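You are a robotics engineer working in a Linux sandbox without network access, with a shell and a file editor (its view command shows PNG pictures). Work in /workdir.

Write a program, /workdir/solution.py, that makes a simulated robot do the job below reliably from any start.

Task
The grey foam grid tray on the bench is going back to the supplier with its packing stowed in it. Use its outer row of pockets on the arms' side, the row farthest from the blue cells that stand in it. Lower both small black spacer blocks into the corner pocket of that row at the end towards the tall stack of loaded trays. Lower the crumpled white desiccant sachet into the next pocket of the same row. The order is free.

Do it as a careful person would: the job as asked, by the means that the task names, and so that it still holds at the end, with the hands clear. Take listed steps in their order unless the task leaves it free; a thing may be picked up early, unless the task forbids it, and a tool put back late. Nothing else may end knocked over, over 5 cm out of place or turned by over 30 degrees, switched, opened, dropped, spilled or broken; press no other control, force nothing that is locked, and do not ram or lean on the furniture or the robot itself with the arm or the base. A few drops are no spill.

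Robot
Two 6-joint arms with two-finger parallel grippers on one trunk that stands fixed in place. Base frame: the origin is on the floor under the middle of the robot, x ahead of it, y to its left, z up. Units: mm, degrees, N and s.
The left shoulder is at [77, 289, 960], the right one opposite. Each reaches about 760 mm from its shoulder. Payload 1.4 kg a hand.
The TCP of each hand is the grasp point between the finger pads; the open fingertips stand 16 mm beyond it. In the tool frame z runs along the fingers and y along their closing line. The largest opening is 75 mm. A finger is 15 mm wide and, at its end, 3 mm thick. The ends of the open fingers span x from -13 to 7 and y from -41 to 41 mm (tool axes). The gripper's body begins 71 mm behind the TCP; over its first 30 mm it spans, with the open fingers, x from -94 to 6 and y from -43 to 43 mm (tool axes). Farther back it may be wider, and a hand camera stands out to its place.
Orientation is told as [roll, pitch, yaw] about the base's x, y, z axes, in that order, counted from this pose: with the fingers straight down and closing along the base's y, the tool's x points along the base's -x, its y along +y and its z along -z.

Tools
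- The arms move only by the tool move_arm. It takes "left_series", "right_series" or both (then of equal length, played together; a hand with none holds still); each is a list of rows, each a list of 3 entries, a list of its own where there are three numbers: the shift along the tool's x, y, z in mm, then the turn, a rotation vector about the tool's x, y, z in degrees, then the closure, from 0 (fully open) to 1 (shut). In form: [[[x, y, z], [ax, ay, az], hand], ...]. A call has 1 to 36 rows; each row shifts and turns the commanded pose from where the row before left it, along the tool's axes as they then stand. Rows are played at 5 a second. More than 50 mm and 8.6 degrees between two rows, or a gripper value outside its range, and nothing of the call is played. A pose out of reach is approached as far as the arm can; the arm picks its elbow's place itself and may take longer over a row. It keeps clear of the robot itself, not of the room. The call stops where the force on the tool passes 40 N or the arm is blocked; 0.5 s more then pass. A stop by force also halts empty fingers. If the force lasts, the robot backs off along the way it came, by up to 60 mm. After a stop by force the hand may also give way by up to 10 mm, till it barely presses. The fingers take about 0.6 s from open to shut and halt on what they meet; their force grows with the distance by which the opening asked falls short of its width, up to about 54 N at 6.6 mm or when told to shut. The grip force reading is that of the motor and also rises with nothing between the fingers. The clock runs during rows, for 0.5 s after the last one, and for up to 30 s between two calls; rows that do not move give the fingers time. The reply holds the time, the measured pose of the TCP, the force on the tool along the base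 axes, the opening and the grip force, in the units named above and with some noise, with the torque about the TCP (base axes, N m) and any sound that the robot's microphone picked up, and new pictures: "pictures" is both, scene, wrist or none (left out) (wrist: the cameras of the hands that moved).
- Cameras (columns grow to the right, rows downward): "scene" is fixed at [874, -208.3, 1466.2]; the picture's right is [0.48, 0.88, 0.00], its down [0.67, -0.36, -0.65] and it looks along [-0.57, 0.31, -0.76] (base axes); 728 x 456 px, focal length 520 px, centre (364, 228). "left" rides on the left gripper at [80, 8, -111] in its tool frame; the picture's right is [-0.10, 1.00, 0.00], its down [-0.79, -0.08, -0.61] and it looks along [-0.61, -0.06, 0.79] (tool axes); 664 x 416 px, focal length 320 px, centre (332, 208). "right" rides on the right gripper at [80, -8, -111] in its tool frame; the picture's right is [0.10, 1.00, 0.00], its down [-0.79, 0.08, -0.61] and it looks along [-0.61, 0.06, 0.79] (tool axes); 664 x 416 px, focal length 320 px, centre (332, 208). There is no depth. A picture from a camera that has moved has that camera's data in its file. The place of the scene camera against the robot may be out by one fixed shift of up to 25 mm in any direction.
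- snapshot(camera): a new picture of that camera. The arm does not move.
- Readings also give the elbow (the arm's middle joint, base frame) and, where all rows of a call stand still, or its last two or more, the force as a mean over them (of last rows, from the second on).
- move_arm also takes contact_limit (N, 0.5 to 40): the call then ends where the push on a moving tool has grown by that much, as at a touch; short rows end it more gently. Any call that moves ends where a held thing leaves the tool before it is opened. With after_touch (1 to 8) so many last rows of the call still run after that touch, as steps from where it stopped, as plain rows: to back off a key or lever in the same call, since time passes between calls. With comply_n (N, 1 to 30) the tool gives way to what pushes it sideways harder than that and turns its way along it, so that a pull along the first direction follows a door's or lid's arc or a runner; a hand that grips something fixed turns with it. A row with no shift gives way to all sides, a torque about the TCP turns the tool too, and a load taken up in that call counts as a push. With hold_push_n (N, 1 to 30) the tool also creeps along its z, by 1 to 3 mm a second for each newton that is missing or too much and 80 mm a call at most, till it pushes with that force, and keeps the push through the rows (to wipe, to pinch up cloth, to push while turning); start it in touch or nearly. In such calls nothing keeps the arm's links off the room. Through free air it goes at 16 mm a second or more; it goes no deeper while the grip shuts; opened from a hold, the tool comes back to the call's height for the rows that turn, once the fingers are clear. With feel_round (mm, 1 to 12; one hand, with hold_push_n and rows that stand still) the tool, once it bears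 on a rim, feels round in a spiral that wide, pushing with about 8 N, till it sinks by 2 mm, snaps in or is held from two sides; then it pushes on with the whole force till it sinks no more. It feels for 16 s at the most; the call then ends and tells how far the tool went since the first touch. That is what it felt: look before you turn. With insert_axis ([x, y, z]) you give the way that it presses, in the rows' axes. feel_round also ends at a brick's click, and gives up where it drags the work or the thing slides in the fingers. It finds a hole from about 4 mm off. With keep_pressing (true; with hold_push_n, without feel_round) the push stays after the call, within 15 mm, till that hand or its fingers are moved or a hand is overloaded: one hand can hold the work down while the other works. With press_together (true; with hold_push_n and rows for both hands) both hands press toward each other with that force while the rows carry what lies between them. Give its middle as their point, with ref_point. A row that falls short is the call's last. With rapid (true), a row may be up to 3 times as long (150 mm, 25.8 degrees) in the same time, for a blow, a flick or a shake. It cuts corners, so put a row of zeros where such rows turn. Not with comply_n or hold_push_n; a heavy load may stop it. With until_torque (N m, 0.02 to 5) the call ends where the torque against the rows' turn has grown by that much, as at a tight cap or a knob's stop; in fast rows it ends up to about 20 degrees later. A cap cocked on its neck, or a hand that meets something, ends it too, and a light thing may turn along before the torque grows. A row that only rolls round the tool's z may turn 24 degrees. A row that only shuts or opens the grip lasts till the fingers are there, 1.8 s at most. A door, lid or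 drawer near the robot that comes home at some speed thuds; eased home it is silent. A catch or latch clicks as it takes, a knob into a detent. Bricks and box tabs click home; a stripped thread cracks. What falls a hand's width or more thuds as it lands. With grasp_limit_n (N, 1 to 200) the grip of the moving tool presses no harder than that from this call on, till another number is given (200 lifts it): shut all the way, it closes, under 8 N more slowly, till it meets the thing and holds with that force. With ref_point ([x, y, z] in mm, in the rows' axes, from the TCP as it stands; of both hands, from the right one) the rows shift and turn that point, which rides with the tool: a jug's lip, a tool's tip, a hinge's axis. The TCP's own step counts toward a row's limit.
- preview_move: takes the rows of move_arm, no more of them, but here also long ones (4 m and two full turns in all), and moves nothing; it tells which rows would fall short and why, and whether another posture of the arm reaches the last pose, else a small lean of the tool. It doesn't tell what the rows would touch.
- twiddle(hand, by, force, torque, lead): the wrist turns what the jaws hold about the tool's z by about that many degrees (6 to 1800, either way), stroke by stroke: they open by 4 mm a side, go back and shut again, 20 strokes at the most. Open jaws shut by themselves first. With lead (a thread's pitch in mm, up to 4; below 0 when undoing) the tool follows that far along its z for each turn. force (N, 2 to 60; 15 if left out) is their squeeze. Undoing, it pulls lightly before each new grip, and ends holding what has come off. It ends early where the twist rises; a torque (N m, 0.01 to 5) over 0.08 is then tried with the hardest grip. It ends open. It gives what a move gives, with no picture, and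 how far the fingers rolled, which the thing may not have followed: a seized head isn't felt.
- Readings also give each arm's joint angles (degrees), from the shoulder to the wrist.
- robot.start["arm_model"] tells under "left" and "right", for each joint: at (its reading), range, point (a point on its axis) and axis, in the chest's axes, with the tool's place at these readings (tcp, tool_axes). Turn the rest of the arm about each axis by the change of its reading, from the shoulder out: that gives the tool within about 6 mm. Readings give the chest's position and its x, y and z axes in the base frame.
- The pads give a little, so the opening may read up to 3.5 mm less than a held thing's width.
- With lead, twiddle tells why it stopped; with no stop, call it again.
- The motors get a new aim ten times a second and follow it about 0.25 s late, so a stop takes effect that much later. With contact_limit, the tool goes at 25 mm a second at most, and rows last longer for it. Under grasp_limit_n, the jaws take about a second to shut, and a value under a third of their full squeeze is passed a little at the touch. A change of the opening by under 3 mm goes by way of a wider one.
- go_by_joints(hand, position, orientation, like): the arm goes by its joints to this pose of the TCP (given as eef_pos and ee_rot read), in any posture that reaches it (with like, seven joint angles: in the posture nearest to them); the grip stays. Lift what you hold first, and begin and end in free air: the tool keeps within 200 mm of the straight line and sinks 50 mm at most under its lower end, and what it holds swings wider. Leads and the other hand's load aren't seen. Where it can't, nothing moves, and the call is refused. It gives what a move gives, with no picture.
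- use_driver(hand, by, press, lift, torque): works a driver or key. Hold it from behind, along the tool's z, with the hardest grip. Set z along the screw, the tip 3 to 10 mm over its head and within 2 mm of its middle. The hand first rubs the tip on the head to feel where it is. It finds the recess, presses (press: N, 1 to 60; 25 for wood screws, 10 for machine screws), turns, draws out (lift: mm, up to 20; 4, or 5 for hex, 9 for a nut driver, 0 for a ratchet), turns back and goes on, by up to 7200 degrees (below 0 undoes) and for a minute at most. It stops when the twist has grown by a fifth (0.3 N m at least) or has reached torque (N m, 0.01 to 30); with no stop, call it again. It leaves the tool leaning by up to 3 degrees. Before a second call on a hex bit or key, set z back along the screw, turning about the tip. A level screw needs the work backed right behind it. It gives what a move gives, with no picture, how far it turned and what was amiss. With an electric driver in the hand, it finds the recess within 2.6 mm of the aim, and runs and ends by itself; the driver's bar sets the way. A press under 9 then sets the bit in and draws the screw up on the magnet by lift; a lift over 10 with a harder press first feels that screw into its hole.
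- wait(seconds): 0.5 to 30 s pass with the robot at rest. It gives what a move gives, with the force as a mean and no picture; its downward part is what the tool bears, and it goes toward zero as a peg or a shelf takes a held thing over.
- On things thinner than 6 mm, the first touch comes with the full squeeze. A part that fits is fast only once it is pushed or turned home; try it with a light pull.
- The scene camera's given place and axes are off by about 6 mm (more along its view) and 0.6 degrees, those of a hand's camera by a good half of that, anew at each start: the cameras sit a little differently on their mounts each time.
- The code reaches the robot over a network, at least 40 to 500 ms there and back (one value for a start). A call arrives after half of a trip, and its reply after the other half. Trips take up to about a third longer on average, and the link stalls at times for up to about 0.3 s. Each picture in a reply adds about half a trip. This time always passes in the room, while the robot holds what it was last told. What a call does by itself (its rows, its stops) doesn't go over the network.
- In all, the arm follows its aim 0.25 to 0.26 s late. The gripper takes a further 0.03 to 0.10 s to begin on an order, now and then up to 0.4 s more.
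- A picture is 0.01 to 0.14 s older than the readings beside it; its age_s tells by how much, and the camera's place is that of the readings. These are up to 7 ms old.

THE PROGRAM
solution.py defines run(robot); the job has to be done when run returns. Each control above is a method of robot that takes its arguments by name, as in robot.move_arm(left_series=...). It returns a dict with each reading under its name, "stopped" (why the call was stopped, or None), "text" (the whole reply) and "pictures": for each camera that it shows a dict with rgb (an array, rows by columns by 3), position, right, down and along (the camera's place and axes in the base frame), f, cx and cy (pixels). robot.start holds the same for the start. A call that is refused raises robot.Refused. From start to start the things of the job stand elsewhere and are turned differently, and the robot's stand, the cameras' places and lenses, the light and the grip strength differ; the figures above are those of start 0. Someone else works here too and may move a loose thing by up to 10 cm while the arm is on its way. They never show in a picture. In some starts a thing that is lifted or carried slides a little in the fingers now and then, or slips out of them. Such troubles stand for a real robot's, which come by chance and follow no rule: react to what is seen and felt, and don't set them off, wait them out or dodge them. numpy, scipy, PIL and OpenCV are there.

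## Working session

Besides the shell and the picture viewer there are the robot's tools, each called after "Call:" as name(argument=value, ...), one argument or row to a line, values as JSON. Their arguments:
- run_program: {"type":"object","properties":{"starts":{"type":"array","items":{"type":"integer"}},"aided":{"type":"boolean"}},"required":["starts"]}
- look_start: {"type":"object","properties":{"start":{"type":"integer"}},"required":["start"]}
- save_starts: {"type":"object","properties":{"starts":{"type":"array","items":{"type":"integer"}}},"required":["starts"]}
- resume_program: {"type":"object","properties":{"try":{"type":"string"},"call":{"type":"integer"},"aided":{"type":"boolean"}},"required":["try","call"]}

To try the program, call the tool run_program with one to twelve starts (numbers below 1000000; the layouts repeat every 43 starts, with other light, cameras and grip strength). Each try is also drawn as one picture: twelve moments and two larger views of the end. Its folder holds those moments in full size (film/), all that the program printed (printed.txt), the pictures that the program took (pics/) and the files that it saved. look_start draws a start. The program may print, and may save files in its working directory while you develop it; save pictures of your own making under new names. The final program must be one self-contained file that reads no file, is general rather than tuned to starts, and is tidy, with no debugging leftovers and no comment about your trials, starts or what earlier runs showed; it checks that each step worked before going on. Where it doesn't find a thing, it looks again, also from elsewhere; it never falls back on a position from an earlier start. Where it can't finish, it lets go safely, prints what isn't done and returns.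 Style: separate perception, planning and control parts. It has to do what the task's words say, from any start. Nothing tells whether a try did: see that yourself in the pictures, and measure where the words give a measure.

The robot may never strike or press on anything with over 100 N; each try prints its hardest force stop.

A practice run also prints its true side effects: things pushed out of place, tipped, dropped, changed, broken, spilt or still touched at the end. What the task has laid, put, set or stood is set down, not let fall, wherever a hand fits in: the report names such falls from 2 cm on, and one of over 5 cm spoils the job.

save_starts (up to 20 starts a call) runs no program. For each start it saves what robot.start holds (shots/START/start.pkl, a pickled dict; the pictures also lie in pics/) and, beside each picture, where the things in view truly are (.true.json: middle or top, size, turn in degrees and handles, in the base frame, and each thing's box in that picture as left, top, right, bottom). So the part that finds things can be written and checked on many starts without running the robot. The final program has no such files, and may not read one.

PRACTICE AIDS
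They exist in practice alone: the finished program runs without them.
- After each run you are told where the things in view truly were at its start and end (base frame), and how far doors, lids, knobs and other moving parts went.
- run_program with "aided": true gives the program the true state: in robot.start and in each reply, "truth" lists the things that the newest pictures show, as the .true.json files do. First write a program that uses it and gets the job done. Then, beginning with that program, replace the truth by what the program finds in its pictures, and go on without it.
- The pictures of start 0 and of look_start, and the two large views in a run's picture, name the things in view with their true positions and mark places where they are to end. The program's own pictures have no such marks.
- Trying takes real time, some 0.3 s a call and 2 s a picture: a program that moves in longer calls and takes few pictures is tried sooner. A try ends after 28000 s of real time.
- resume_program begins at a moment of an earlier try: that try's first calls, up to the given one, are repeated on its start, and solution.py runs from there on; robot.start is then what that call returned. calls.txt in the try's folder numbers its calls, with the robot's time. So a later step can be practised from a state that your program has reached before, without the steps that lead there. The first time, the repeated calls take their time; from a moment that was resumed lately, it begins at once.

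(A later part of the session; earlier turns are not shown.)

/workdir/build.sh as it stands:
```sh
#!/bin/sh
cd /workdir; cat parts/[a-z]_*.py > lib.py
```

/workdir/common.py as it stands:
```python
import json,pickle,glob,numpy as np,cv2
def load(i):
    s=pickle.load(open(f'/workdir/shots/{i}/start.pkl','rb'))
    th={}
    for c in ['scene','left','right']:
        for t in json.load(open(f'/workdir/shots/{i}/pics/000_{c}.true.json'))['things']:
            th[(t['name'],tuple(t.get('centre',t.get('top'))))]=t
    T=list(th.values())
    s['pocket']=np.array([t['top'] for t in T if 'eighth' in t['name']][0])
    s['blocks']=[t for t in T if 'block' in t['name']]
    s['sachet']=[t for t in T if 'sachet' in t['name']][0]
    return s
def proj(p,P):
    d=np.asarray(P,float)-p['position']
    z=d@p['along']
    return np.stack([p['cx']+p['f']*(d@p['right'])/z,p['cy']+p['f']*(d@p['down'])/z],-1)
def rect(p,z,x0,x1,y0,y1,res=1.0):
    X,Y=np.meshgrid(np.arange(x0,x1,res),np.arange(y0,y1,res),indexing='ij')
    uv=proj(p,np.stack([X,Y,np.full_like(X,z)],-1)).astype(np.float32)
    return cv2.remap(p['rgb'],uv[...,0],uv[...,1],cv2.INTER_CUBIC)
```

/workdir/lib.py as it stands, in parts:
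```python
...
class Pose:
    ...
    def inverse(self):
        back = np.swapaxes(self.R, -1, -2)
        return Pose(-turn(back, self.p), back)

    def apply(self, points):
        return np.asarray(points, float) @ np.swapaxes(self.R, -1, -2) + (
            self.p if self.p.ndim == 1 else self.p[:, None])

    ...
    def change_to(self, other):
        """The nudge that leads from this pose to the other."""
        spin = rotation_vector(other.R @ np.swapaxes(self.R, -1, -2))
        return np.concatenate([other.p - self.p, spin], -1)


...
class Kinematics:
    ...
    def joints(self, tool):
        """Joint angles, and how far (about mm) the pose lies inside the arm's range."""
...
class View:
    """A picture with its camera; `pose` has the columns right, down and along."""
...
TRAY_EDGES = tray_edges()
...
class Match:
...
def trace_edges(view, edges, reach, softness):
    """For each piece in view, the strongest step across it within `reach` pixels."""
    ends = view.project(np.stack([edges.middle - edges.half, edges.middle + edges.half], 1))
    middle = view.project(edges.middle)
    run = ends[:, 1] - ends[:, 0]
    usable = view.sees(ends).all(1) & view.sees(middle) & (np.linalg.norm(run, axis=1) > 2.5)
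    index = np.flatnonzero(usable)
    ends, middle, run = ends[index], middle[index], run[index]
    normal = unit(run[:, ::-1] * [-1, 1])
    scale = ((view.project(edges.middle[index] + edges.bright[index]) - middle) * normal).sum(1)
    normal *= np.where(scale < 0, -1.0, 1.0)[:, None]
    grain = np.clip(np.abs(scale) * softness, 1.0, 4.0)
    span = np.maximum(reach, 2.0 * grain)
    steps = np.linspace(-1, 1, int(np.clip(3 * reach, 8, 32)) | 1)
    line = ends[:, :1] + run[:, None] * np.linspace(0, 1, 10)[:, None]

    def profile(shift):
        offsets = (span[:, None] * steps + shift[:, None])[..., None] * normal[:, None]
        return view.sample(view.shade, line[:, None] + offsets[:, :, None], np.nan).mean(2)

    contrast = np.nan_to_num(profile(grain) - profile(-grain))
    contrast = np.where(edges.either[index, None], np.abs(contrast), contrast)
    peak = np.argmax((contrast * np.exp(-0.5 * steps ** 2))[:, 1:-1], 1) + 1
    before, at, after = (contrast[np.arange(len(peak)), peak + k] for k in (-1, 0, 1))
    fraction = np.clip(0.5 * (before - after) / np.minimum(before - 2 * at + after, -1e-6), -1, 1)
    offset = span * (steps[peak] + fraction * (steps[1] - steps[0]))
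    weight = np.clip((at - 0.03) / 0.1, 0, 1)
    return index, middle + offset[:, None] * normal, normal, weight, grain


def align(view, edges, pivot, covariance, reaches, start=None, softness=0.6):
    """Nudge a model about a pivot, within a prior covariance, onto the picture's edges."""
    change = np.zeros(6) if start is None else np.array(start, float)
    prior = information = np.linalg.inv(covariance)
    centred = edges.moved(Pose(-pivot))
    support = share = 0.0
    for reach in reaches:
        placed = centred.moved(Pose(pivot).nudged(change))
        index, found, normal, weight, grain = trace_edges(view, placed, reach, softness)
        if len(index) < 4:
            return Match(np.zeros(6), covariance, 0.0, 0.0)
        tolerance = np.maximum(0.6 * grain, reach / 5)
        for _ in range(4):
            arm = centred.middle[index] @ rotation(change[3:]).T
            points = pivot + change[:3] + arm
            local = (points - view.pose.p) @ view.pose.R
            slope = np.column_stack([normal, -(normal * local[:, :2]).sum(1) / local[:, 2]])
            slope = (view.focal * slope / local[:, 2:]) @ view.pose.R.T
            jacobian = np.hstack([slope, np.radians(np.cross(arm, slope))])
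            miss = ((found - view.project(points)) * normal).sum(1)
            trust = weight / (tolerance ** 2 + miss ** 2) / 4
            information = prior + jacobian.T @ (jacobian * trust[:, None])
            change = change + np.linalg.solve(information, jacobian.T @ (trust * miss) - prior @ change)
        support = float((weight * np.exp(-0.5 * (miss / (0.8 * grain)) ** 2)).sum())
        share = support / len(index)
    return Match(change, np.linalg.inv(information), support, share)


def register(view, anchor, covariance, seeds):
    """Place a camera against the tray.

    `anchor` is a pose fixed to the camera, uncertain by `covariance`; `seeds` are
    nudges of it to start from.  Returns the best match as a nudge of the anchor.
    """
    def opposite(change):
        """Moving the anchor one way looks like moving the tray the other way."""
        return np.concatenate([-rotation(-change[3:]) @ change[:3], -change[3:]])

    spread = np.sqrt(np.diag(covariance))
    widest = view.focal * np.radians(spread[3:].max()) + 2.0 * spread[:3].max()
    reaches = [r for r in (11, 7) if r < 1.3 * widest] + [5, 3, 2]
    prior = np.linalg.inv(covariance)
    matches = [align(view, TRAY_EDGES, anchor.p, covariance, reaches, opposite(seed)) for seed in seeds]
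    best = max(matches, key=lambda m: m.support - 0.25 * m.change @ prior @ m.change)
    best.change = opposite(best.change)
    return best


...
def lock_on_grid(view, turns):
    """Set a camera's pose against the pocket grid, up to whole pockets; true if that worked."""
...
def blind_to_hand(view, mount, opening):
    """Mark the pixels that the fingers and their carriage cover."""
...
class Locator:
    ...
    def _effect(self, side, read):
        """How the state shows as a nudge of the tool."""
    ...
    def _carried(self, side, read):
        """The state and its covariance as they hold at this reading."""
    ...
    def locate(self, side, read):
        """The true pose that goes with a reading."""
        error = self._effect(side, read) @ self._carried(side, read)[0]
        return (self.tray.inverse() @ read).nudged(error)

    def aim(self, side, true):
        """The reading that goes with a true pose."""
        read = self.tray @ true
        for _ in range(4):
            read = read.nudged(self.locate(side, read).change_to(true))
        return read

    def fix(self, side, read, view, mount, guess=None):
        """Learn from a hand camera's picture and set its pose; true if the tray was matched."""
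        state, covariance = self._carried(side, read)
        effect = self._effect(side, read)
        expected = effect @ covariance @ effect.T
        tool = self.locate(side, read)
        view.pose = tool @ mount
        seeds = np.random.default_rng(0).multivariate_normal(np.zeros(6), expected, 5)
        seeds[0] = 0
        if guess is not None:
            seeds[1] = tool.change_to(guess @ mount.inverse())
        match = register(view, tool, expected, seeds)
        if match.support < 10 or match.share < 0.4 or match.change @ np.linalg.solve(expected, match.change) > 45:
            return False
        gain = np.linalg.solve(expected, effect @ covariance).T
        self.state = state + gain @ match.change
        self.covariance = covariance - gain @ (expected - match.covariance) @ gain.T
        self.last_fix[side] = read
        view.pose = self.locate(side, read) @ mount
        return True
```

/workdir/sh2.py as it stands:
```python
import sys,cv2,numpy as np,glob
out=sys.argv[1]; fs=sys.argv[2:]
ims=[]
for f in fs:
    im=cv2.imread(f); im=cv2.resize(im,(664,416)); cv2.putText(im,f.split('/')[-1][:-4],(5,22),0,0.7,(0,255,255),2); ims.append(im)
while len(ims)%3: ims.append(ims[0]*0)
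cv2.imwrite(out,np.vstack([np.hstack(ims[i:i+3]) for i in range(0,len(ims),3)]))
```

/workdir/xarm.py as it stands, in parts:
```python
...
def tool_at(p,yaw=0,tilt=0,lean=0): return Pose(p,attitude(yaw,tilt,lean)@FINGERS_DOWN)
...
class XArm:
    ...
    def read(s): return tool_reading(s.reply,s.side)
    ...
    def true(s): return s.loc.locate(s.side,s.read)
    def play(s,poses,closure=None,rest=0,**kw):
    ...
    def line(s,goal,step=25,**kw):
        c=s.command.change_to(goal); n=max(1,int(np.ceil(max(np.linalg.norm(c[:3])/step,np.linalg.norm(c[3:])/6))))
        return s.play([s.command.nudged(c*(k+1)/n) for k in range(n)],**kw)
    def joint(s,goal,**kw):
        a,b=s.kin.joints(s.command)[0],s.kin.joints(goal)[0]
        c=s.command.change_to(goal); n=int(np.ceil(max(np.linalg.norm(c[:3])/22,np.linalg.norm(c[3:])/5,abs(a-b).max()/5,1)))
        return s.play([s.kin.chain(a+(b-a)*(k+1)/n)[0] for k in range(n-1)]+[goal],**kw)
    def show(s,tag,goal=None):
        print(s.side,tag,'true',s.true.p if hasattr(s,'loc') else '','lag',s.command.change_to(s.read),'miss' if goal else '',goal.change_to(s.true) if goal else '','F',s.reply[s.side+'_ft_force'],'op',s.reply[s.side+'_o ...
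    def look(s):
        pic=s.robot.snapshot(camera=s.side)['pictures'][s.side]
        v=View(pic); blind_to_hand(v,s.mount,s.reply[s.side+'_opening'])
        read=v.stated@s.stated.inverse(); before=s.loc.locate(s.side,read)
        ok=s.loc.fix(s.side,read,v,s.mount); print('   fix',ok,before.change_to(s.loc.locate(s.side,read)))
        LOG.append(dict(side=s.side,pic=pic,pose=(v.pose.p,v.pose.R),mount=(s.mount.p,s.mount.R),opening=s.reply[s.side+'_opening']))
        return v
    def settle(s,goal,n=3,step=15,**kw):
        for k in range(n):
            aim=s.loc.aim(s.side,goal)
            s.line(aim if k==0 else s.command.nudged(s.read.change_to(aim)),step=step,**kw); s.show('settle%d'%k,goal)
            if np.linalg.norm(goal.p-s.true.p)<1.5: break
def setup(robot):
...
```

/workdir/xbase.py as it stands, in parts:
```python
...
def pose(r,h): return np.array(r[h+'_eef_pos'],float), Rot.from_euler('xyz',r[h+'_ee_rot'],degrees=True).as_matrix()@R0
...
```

```bash
cd /workdir; sed -n 63,84p runs/007_start18/printed.txt | cut -c1-220; grep -n -i "force\|block" runs/007_start18/calls.txt | head -5; python sh2.py v/a.png $(ls runs/007_start18/pics/*right.png | head -6)
```

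```text
left_elbow: [57.0, 299.9, 1223.0]
right_eef_pos: [464. [[-21.7  -4.4 -34.2]
 [-10.9  -4.5 -29. ]]
right still true [-23.5  -4.7 -17.2] lag [-0.1  0.1  0.   0.   0.   0. ] miss [-3.5 -4.7 44.8  1.4 -1.1  0.1] F [-1.8, -2.0, 1.0] op 0.0 38.9
   fix False [0. 0. 0. 0. 0. 0.]
   STOP None ['right hand out of reach, approached as far as the arm can'] [  6.5   7.9 107.6  -0.6   0.4  -0.1]
right up true [-26.5  -7.9 -17.6] lag [0. 0. 0. 0. 0. 0.] miss [  -6.5   -7.9 -107.6    0.6   -0.4    0.1] F [2.2, 0.1, -1.3] op 0.0 39.6
   STOP stopped in row 6 (right hand): the force on the tool passed its limit at 40 N (the readings are from after the stop); the commanded pose is now the measured one [] [-161.1 -337.5  227.4   -7.    13.2   -0.7]
   STOP None ['left hand out of reach, approached as far as the arm can'] [ 120.8 -184.8  -59.9   -6.6  -22.    -0.3]
left hover true [  0.5 121.3 187.9] lag [0. 0. 0. 0. 0. 0.] miss [-119.5  187.3   57.9    7.1   22.     0.5] F [1.2, 0.4, 0.1] op 75.2 0.1
   fix True [ 1.   0.7 -4.6 -0.2  0.4 -0.1]
   STOP None ['left hand out of reach, approached as far as the arm can'] [ 122.7 -184.2  -49.5   -6.6  -22.8   -0.1]
left settle0 true [  1.6 122.  183.2] lag [0. 0. 0. 0. 0. 0.] miss [-118.4  188.    53.2    6.9   22.4    0.3] F [-3.3, 1.6, -1.2] op 75.2 0.1
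   STOP None ['left hand out of reach, approached as far as the arm can'] [ 122.7 -184.2  -49.6   -6.6  -22.8   -0.1]
left settle1 true [  1.6 122.  183.3] lag [0. 0. 0. 0. 0. 0.] miss [-118.4  188.    53.3    6.9   22.4    0.3] F [-3.0, 0.9, -0.2] op 75.2 0.0
   STOP None ['left hand out of reach, approached as far as the arm can'] [ 122.6 -184.2  -49.6   -6.6  -22.8   -0.1]
left settle2 true [  1.7 122.  183.3] lag [0. 0. 0. 0. 0. 0.] miss [-118.3  188.    53.3    6.9   22.4    0.3] F [-2.2, 1.3, -1.5] op 75.2 0.0
   STOP None ['left hand out of reach, approached as far as the arm can'] [ 162.7 -184.4 -104.7   -6.8  -23.1   -0.1]
left settle0 true [  1.7 122.  183.3] lag [0. 0. 0. 0. 0. 0.] miss [-157.3  188.   111.3    6.9   22.4    0.3] F [-3.1, 1.1, -0.6] op 75.2 0.1
   STOP None ['left hand out of reach, approached as far as the arm can'] [ 162.7 -184.3 -104.7   -6.8  -23.1   -0.1]
left settle1 true [  1.7 121.9 183.3] lag [0. 0. 0. 0. 0. 0.] miss [-157.3  187.9  111.3    6.9   22.4    0.3] F [-2.8, 1.6, -1.1] op 75.2 0.1
   STOP None ['left hand out of reach, approached as far as the arm can'] [ 162.6 -184.3 -104.8   -6.8  -23.1   -0.1]
```

View /workdir/v/a.png

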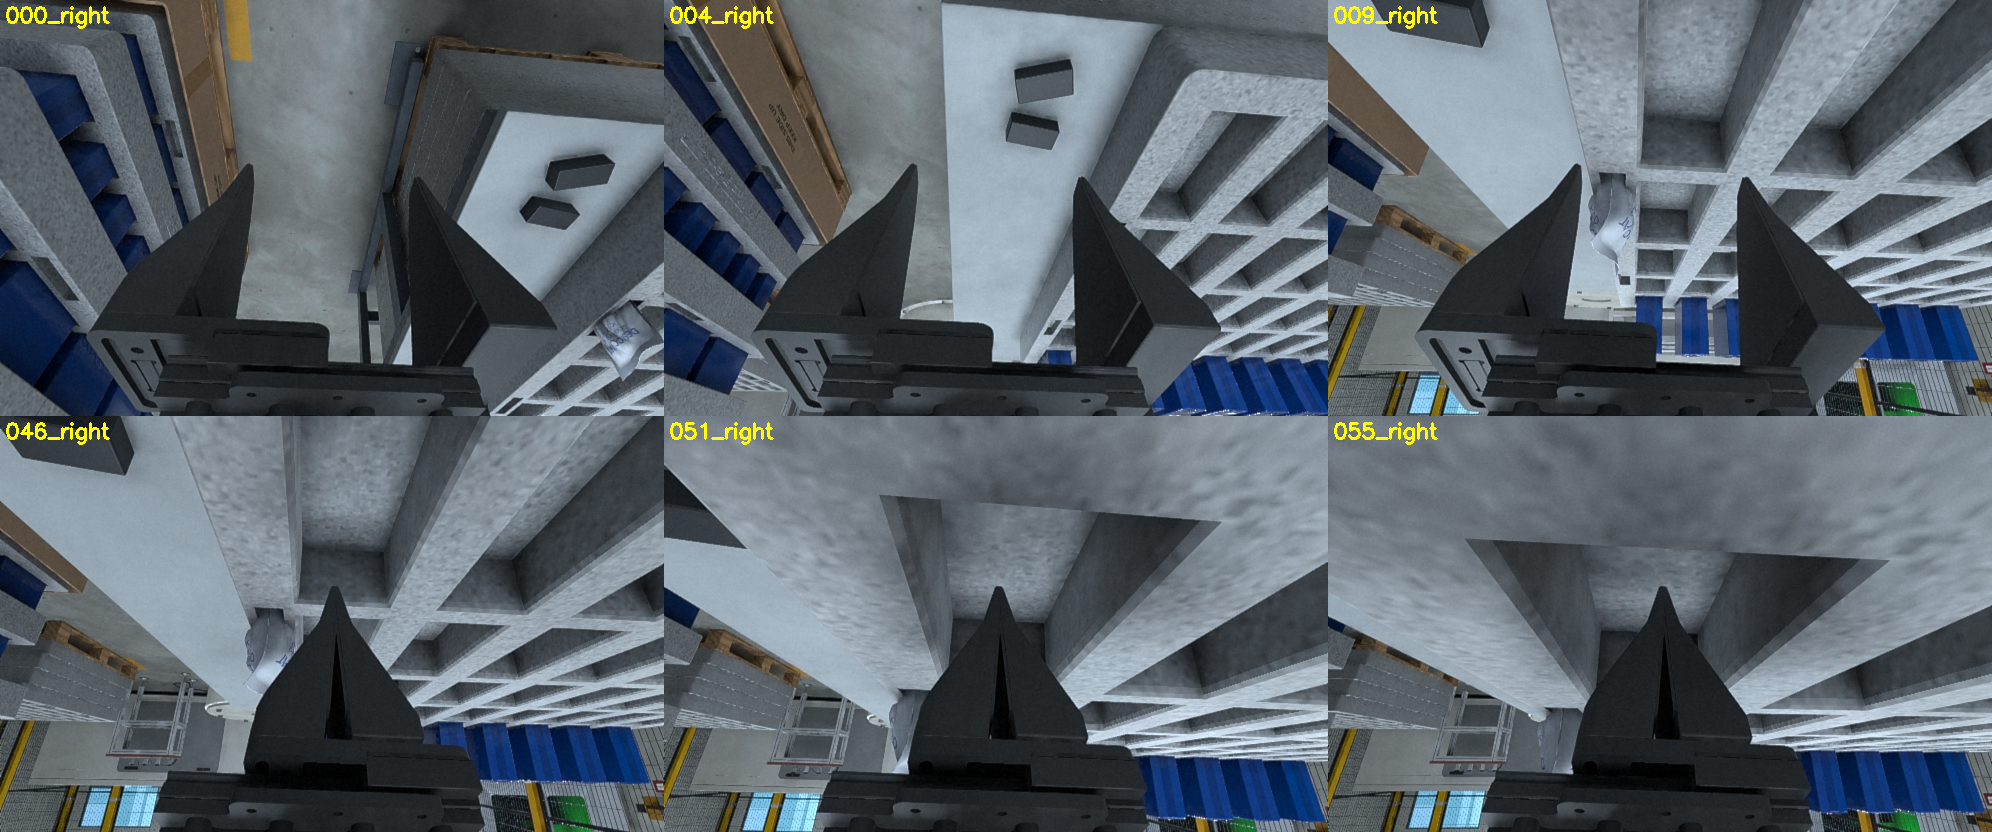

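```bash
cd /workdir; cat > t_dbg.py <<'EOF'
exec(open('lib.py').read()); exec(open('xarm.py').read())
from common import load
s=load(18)
class Rb: start=s
R,Lf,L=setup(Rb)
print(L.tray.p)
for h,g in (('right',tool_at([-20,0,90],0,25)),('right',tool_at([-20,0,50],0,25)),('right',tool_at([-20,0,-20],0,25)),('left',tool_at([120,-66,130],0,52)),('left',tool_at([159,-66,52],0,52))):
    print(L.kinematics[h].joints(L.aim(h,g)))
LOG=pickle.load(open('runs/007_start18/log.pkl','rb'))
for e in LOG[:2]:
    v=View(e['pic']); blind_to_hand(v,R.mount,75); read=v.stated@R.stated.inverse()
    state,cov=L._carried('right',read); E=L._effect('right',read); ex=E@cov@E.T; print(np.sqrt(np.diag(ex)), E@state)
    tool=L.locate('right',read); v.pose=tool@R.mount
    for n in (5,30):
        m=register(v,tool,ex,np.random.default_rng(0).multivariate_normal(np.zeros(6),ex,n)); print(m.change,m.support,m.share)
    print(lock_on_grid(v,[[a,b,c] for a in (-4.5,-1.5,1.5,4.5) for b in (-3,0,3) for c in (-4.5,-1.5,1.5,4.5)]), tool.change_to(v.pose@R.mount.inverse()))
EOF
python t_dbg.py
```

```text
[482.4 117.9 798. ]
(array([ 48.4,  72.2,   0. ,  90.6, -18.4,  45.6]), np.float64(-38.575024492756825))
(array([ 48.4,  76.3,   0. ,  86.5, -18.4,  45.6]), np.float64(-27.71977827133651))
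(array([ 48.4,  83.7,   0. ,  79.1, -18.4,  45.6]), np.float64(-15.51223936049405))
(array([-28.1,  43.7,  55.3,  33.7,  20.8, -19.3]), np.float64(55.90163965391855))
(array([-26.1,  57.4,  48.5,  26.2,  19.3, -17.9]), np.float64(42.55470565428453))
[11.   8.4  8.   1.9  2.2  3. ] [-5.3 -6.3 -0.3  0.   0.   0. ]
[2.8 4.3 7.8 0.1 1.1 1.5] 37.86717595688145 0.23666984973050903
[ 0.3  5.2  1.   0.3 -3.  -0.8] 126.73306800843375 0.7411290526808991
True [-13.4 239.6  19.6   0.2  -2.   -0.9]
[12.2 12.6 17.8  2.7  2.4  3.1] [-5.5 -6.2 -0.3  0.   0.   0. ]
[-7.4  5.4  2.5  1.1  1.2  1.8] 67.73861387720984 0.2625527669659296
[-4.1 11.   4.3  0.5 -2.2 -1.3] 145.9650333774003 0.5487407269827078
True [-235.7   16.1    3.6    0.2   -2.8   -2. ]
```

```bash
cd /workdir; python - <<'EOF'
b=open('parts/b_vision.py').read()
b=b.replace('''    span = np.maximum(reach, 2.0 * grain)
''','''    span = np.maximum(reach * np.clip(np.abs(scale) * softness, 1.0, 3.0), 2.0 * grain)
''')
b=b.replace("tolerance = np.maximum(0.6 * grain, reach / 5)","tolerance = grain * max(0.6, reach / 5)")
b=b.replace('''    matches = [align(view, TRAY_EDGES, anchor.p, covariance, reaches, opposite(seed)) for seed in seeds]
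    best = max(matches, key=lambda m: m.support - 0.25 * m.change @ prior @ m.change)
''','''    matches = []
    for seed in seeds:
        matches.append(align(view, TRAY_EDGES, anchor.p, covariance, reaches, opposite(seed)))
        best = max(matches, key=lambda m: m.support - 0.25 * m.change @ prior @ m.change)
        if len(matches) >= 5 and best.share > 0.65:
            break
''')
open('parts/b_vision.py','w').write(b)
c=open('parts/c_locator.py').read()
c=c.replace("expected, 5)","expected, 30)").replace("match.share < 0.4","match.share < 0.45")
open('parts/c_locator.py','w').write(c)
EOF
./build.sh; python t_dbg.py | tail -8
cat > x2.py <<'EOF'
def ok(L,h,g):
    sl=L.kinematics[h].joints(L.aim(h,g))[1]; assert sl>3,(g.p,sl); return L.aim(h,g)
def run(robot):
    R,Lf,L=setup(robot)
    Lf.joint(tool_at([300,330,1030],0,10)); R.joint(tool_at([330,-150,1000],0,10)); R.look()
    g=tool_at([-20,-20,90],0,40,); g=tool_at([-20,0,90],25,38); assert R.joint(ok(L,'right',g)); R.show('hover',g); R.look()
    g=tool_at([-40,-200,90],20,25); assert R.joint(ok(L,'right',g),closure=1); R.show('hover',g); R.look()
    g=tool_at([-40,-260,40],20,25); assert R.line(ok(L,'right',g)); R.show('down',g)
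    for k in range(1): R.play([],rest=3); R.show('still',g)
    R.settle(g,3); R.look()
    for lim in (4,8):
        g=tool_at([-40,-260,40],20,25);R.line(ok(L,'right',g))
        g=tool_at([-40,-260,-40],20,25);R.line(ok(L,'right',g),step=5,contact_limit=lim); R.show('free %d'%lim,g)
    R.settle(g,3);R.look()
    g=tool_at([-40,-260,-95],20,25);R.line(ok(L,'right',g),step=4,contact_limit=10); R.show('bench',g); print(R.true.apply([[6,0,16],[-6,0,16]]))
    R.play([],rest=3); R.show('still',g)
    R.look()
    g=tool_at([-40,-260,90],20,25);assert R.line(ok(L,'right',g)); R.show('up',g)
    assert R.joint(tool_at([300,-220,1030],0,10),closure=0)
    g=tool_at([120,-66,130],0,52); assert Lf.joint(ok(L,'left',g)); Lf.show('hover',g); Lf.look(); Lf.settle(g,1)
    for z in (72,60,48):
        g=tool_at([159,-66,z],0,52); Lf.settle(g,2); Lf.look()
        Lf.play([],closure=1,rest=8,grasp_limit_n=4); Lf.show('shut z=%d'%z,g); Lf.look()
        Lf.play([],closure=0,rest=4)
    Lf.play([],closure=1,rest=8,grasp_limit_n=15); Lf.show('shut15',g)
    g=tool_at([150,-66,100],0,52); Lf.line(L.aim('left',g),step=8); Lf.show('lift',g); Lf.look()
    robot.snapshot(camera='scene')
    g=tool_at([0,124.6,100],0,52); Lf.line(L.aim('left',g),step=20); Lf.look(); Lf.settle(g,2)
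    g=tool_at([0,124.6,17],0,52); Lf.settle(g,2,step=8); Lf.look()
    Lf.play([],closure=0,rest=4);Lf.look()
    g=tool_at([-30,124.6,130],0,40); Lf.line(L.aim('left',g),step=15); Lf.look()
    robot.snapshot(camera='scene')
    pickle.dump(LOG,open('log.pkl','wb'))
EOF
cat lib.py xarm.py x2.py > solution.py
```

```text
[11.   8.4  8.   1.9  2.2  3. ] [-5.3 -6.3 -0.3  0.   0.   0. ]
[2.8 4.3 7.8 0.1 1.1 1.5] 37.86717595688145 0.23666984973050903
[ 0.3  5.2  1.   0.3 -3.  -0.8] 126.73306800843375 0.7411290526808991
True [-13.4 239.6  19.6   0.2  -2.   -0.9]
[12.2 12.6 17.8  2.7  2.4  3.1] [-5.5 -6.2 -0.3  0.   0.   0. ]
[-7.   5.4  2.5  1.1  1.2  1.8] 67.32164465476544 0.2609366071890133
[-4.  11.   4.3  0.5 -2.2 -1.3] 145.3479851051448 0.5464209966358827
True [-235.7   16.1    3.6    0.2   -2.8   -2. ]
```

Call:
run_program(
  starts=[18],
  aided=true,
)

```text
start 18: the program ran to its end; ended at 114 s after 61 calls; force stops 0; side effects: none; picture: runs/008_start18/film.png
truly, at the start (base frame, mm): spacer block middle [423.0, -82.0, 713.0], turned -164.0 degrees; front row eighth pocket top [483.0, 123.0, 744.0], turned -90.0 degrees; spacer block middle [499.0, -84.0, 713.0], turned -8.0 degrees; desiccant sachet middle [642.0, 56.0, 827.0], turned -90.0 degrees; front row seventh pocket top [483.0, 247.0, 744.0], turned -90.0 degrees
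truly, at the end (base frame, mm): spacer block middle [423.0, -82.0, 713.0], turned -164.0 degrees; spacer block middle [499.0, -84.0, 713.0], turned -8.0 degrees; desiccant sachet middle [490.0, 241.0, 792.0], turned -89.0 degrees; front row seventh pocket top [483.0, 247.0, 744.0], turned -90.0 degrees
 fix True [ 0.7 -1.9  0.2  0.1 -0.  -0.2]
   STOP stopped in row 8 (left hand): the held thing left the tool; the commanded pose is now the measured one [] [ -2.8   2.5 -14.3   0.6   1.5  -0.1]
left shut z=72 true [165.2 -70.2  83. ] lag [0. 0. 0. 0. 0. 0.] miss [ 6.2 -4.2 11.  -0.9 -1.7 -0.2] F [0.6, 0.1, -0.2] op 0.0 39.3
   fix True [ 0.1  0.5 -0.2  0.   0.   0. ]
left settle0 true [161.  -67.5  70.2] lag [ 2.  -1.5 10.2 -0.4 -0.9 -0.2] miss [ 2.  -1.5 10.2 -0.4 -0.9 -0.2] F [0.5, -1.5, 1.8] op 75.2 0.0
left settle1 true [158.  -65.9  59.1] lag [ 1.  -1.4  9.3 -0.3 -0.8 -0.3] miss [-1.   0.1 -0.9  0.1  0.1 -0.1] F [4.9, -2.8, 1.3] op 75.2 0.1
   fix True [ 0.3  0.2  0.4 -0.  -0.  -0. ]
left shut z=60 true [158.9 -67.   58.4] lag [ 1.7 -2.7  8.2 -0.6 -1.  -0.2] miss [-0.1 -1.  -1.6 -0.2 -0.1  0. ] F [5.0, -4.0, 1.5] op 23.6 13.0
   fix True [ 0.2 -0.3 -0.7 -0.  -0.  -0.1]
left settle0 true [159.1 -67.   55.1] lag [ 0.  -0.9  7.  -0.3 -0.1  0.1] miss [ 0.1 -1.   7.1 -0.3 -0.1  0.1] F [-5.6, 2.7, 1.5] op 74.4 0.0
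left settle1 true [159.4 -67.6  50.7] lag [ 0.5 -2.5  9.7 -0.6 -0.4  0.2] miss [ 0.4 -1.6  2.7 -0.3 -0.3  0.1] F [-1.0, 0.8, 1.1] op 74.4 0.0
   fix True [-0.   0.3  0.4  0.  -0.  -0. ]
left shut z=48 true [159.8 -65.7  49.4] lag [ 0.9 -0.9  8.  -0.2 -0.7  0.1] miss [ 0.8  0.3  1.4  0.  -0.6 -0. ] F [5.1, -3.6, 0.7] op 32.0 5.9
   fix True [ 0.1 -0.1 -0.3  0.  -0.  -0. ]
left shut15 true [158.8 -65.6  47.1] lag [-0.2 -0.8  6.  -0.2 -0.5  0. ] miss [-0.2  0.4 -0.9  0.1 -0.4 -0.1] F [-2.1, 0.0, 0.5] op 32.0 7.9
left lift true [147.6 -62.6  84.1] lag [ -2.5   3.3 -15.8   0.9   1.4  -0.3] miss [ -2.4   3.4 -15.9   0.9   1.4  -0.3] F [3.4, -1.7, -3.4] op 28.4 10.9
   fix True [-0.6  1.6 -0.5  0.   0.1  0.2]
   fix True [-2.3 -0.5 -5.7  0.1  0.6  0.2]
left settle0 true [ -4.7 124.6  92.2] lag [-4.8 -0.1 -7.7  0.3  1.3  0.3] miss [-4.7 -0.  -7.8  0.4  1.3  0.3] F [0.8, -0.5, -2.1] op 28.4 11.2
left settle1 true [ -2.3 124.3  97.7] lag [ -7.1  -0.4 -10.    0.4   1.8   0.3] miss [-2.3 -0.3 -2.3  0.   0.5  0.1] F [-1.0, -0.9, -2.5] op 28.4 11.0
left settle0 true [ -0.6 124.4  19.9] lag [-0.6 -0.2  2.8 -0.1 -0.1  0.1] miss [-0.6 -0.2  2.9 -0.1 -0.1  0.1] F [-0.3, 0.4, -0.7] op 28.4 10.9
left settle1 true [ -1.4 124.7  16. ] lag [-2.1 -0.1  1.8 -0.1  0.2  0.2] miss [-1.4  0.1 -1.  -0.   0.3  0.1] F [-1.6, -0.9, 2.4] op 28.4 10.8
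   fix True [ 0.5 -0.4  1.6 -0.  -0.2 -0. ]
   fix True [ 0.1 -0.  -0.  -0.  -0.  -0. ]
   fix True [ 0.   1.1 -2.   0.   0.   0.2]
```

```bash
cd /workdir; head -36 runs/008_start18/printed.txt | cut -c1-200;  python sh2.py v/a.png $(ls runs/008_start18/pics/*left.png | tail -12 | sed -n '1,3p;5,9p;10,12p')  $(ls runs/008_start18/pics/*scene.png | tail -1)
```

```text
   fix True [ 0.1  5.4  0.8  0.3 -3.  -0.8]
right hover true [-22.6  -1.5  91.8] lag [-2.6 -1.4  1.8  0.2  0.4 -0.3] miss [-2.6 -1.5  1.8  0.2  0.4 -0.3] F [-9.0, -11.5, -1.9] op 75.2 0.1
   fix True [ 0.8 -4.7 -9.5 -0.8 -0.   0. ]
right hover true [ -40.1 -198.2   85.9] lag [-0.1  1.7 -3.9 -0.2  0.5 -0. ] miss [-0.1  1.8 -4.1 -0.2  0.5 -0. ] F [7.0, 5.4, 0.4] op 0.0 39.6
   fix True [-1.7  1.9 -0.   0.   0.2  0. ]
right down true [ -42.8 -259.2   35.8] lag [-2.8  0.7 -4.  -0.7  0.7 -0.1] miss [-2.8  0.8 -4.2 -0.6  0.7 -0.1] F [7.0, 3.7, -1.8] op 0.0 39.8
right still true [ -42.9 -259.3   35.6] lag [-2.9  0.6 -4.2 -0.7  0.7 -0.2] miss [-2.9  0.7 -4.4 -0.6  0.7 -0.2] F [3.7, 1.5, -1.1] op 0.0 38.8
right settle0 true [ -42.9 -259.3   35.6] lag [-2.9  0.6 -4.2 -0.7  0.7 -0.2] miss [-2.9  0.7 -4.4 -0.6  0.7 -0.2] F [3.6, 2.1, -1.0] op 0.0 39.3
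right settle1 true [ -40.8 -259.9   39.6] lag [-3.8  0.7 -4.6 -0.5  0.9 -0.1] miss [-0.8  0.1 -0.4  0.1  0.1  0.1] F [3.1, 2.6, -1.0] op 0.0 39.4
   fix True [ 0.4 -0.3 -0.3  0.1  0.  -0. ]
right free 4 true [ -38.2 -258.8  -34.9] lag [ 1.8  1.2  4.9  0.2 -0.5  0.1] miss [ 1.8  1.2  5.1  0.2 -0.5  0.1] F [0.0, 0.7, 2.6] op 0.0 39.7
right free 8 true [ -37.9 -259.1  -34.7] lag [ 2.1  0.9  5.1  0.2 -0.5  0.1] miss [ 2.1  0.9  5.3  0.2 -0.5  0.1] F [0.1, -0.1, 2.0] op 0.0 39.1
right settle0 true [ -38.  -259.2  -34.7] lag [ 2.   0.8  5.1  0.2 -0.5  0.1] miss [ 2.   0.8  5.3  0.2 -0.5  0.1] F [0.4, -0.6, 1.8] op 0.0 39.3
right settle1 true [ -40.2 -259.9  -40.5] lag [ 1.7  0.8  4.6  0.3 -0.8  0.1] miss [-0.2  0.1 -0.5  0.1 -0.2  0.1] F [1.0, 0.1, 1.7] op 0.0 39.2
   fix True [ 0.4  0.   0.8  0.1 -0.1 -0. ]
right bench true [ -38.1 -259.1  -83.6] lag [ 1.9  0.9 11.2  0.3 -0.4 -0.1] miss [ 1.9  0.9 11.4  0.3 -0.5 -0.1] F [-3.9, -1.2, 8.2] op 0.0 40.0
[[ -36.7 -258.6 -100.6]
 [ -26.5 -254.9  -95.4]]
right still true [ -38.1 -259.1  -83.5] lag [ 1.9  0.9 11.3  0.3 -0.4 -0.1] miss [ 1.9  0.9 11.5  0.3 -0.5 -0.1] F [-4.0, -0.1, 7.1] op 0.0 39.0
   fix False [0. 0. 0. 0. 0. 0.]
right up true [ -41.1 -260.4   83.2] lag [-1.2 -0.4 -6.7 -0.1  0.5  0.1] miss [-1.1 -0.4 -6.8 -0.1  0.5  0.1] F [-0.5, -0.4, -3.1] op 0.0 39.3
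left hover true [117.8 -63.9 132.7] lag [-2.3  2.   2.7  0.2  0.4 -0.6] miss [-2.2  2.1  2.7  0.2  0.4 -0.6] F [-10.3, 6.2, -1.5] op 75.2 0.0
   fix True [ 0.   5.3 -4.4  1.   0.5  0.3]
left settle0 true [118.7 -61.9 130.8] lag [-1.4  4.   0.7  0.4  0.3 -0.1] miss [-1.3  4.1  0.8  0.4  0.3 -0.1] F [-6.4, 4.6, -1.6] op 75.2 0.0
left settle0 true [156.2 -66.1  75.7] lag [-2.8 -0.1  3.6  0.4  0.2  0.1] miss [-2.8 -0.1  3.7  0.4  0.2  0.1] F [-8.5, 4.6, -0.2] op 75.2 0.0
left settle1 true [159.  -66.   72.6] lag [-2.9 -0.2  4.1  0.4  0.1  0.4] miss [-0.  -0.   0.6  0.  -0.2  0.2] F [-10.5, 5.1, 0.3] op 75.2 0.1
   fix True [ 0.7 -1.9  0.2  0.1 -0.  -0.2]
   STOP stopped in row 8 (left hand): the held thing left the tool; the commanded pose is now the measured one [] [ -2.8   2.5 -14.3   0.6   1.5  -0.1]
left shut z=72 true [165.2 -70.2  83. ] lag [0. 0. 0. 0. 0. 0.] miss [ 6.2 -4.2 11.  -0.9 -1.7 -0.2] F [0.6, 0.1, -0.2] op 0.0 39.3
   fix True [ 0.1  0.5 -0.2  0.   0.   0. ]
left settle0 true [161.  -67.5  70.2] lag [ 2.  -1.5 10.2 -0.4 -0.9 -0.2] miss [ 2.  -1.5 10.2 -0.4 -0.9 -0.2] F [0.5, -1.5, 1.8] op 75.2 0.0
left settle1 true [158.  -65.9  59.1] lag [ 1.  -1.4  9.3 -0.3 -0.8 -0.3] miss [-1.   0.1 -0.9  0.1  0.1 -0.1] F [4.9, -2.8, 1.3] op 75.2 0.1
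   fix True [ 0.3  0.2  0.4 -0.  -0.  -0. ]
left shut z=60 true [158.9 -67.   58.4] lag [ 1.7 -2.7  8.2 -0.6 -1.  -0.2] miss [-0.1 -1.  -1.6 -0.2 -0.1  0. ] F [5.0, -4.0, 1.5] op 23.6 13.0
   fix True [ 0.2 -0.3 -0.7 -0.  -0.  -0.1]
left settle0 true [159.1 -67.   55.1] lag [ 0.  -0.9  7.  -0.3 -0.1  0.1] miss [ 0.1 -1.   7.1 -0.3 -0.1  0.1] F [-5.6, 2.7, 1.5] op 74.4 0.0
```

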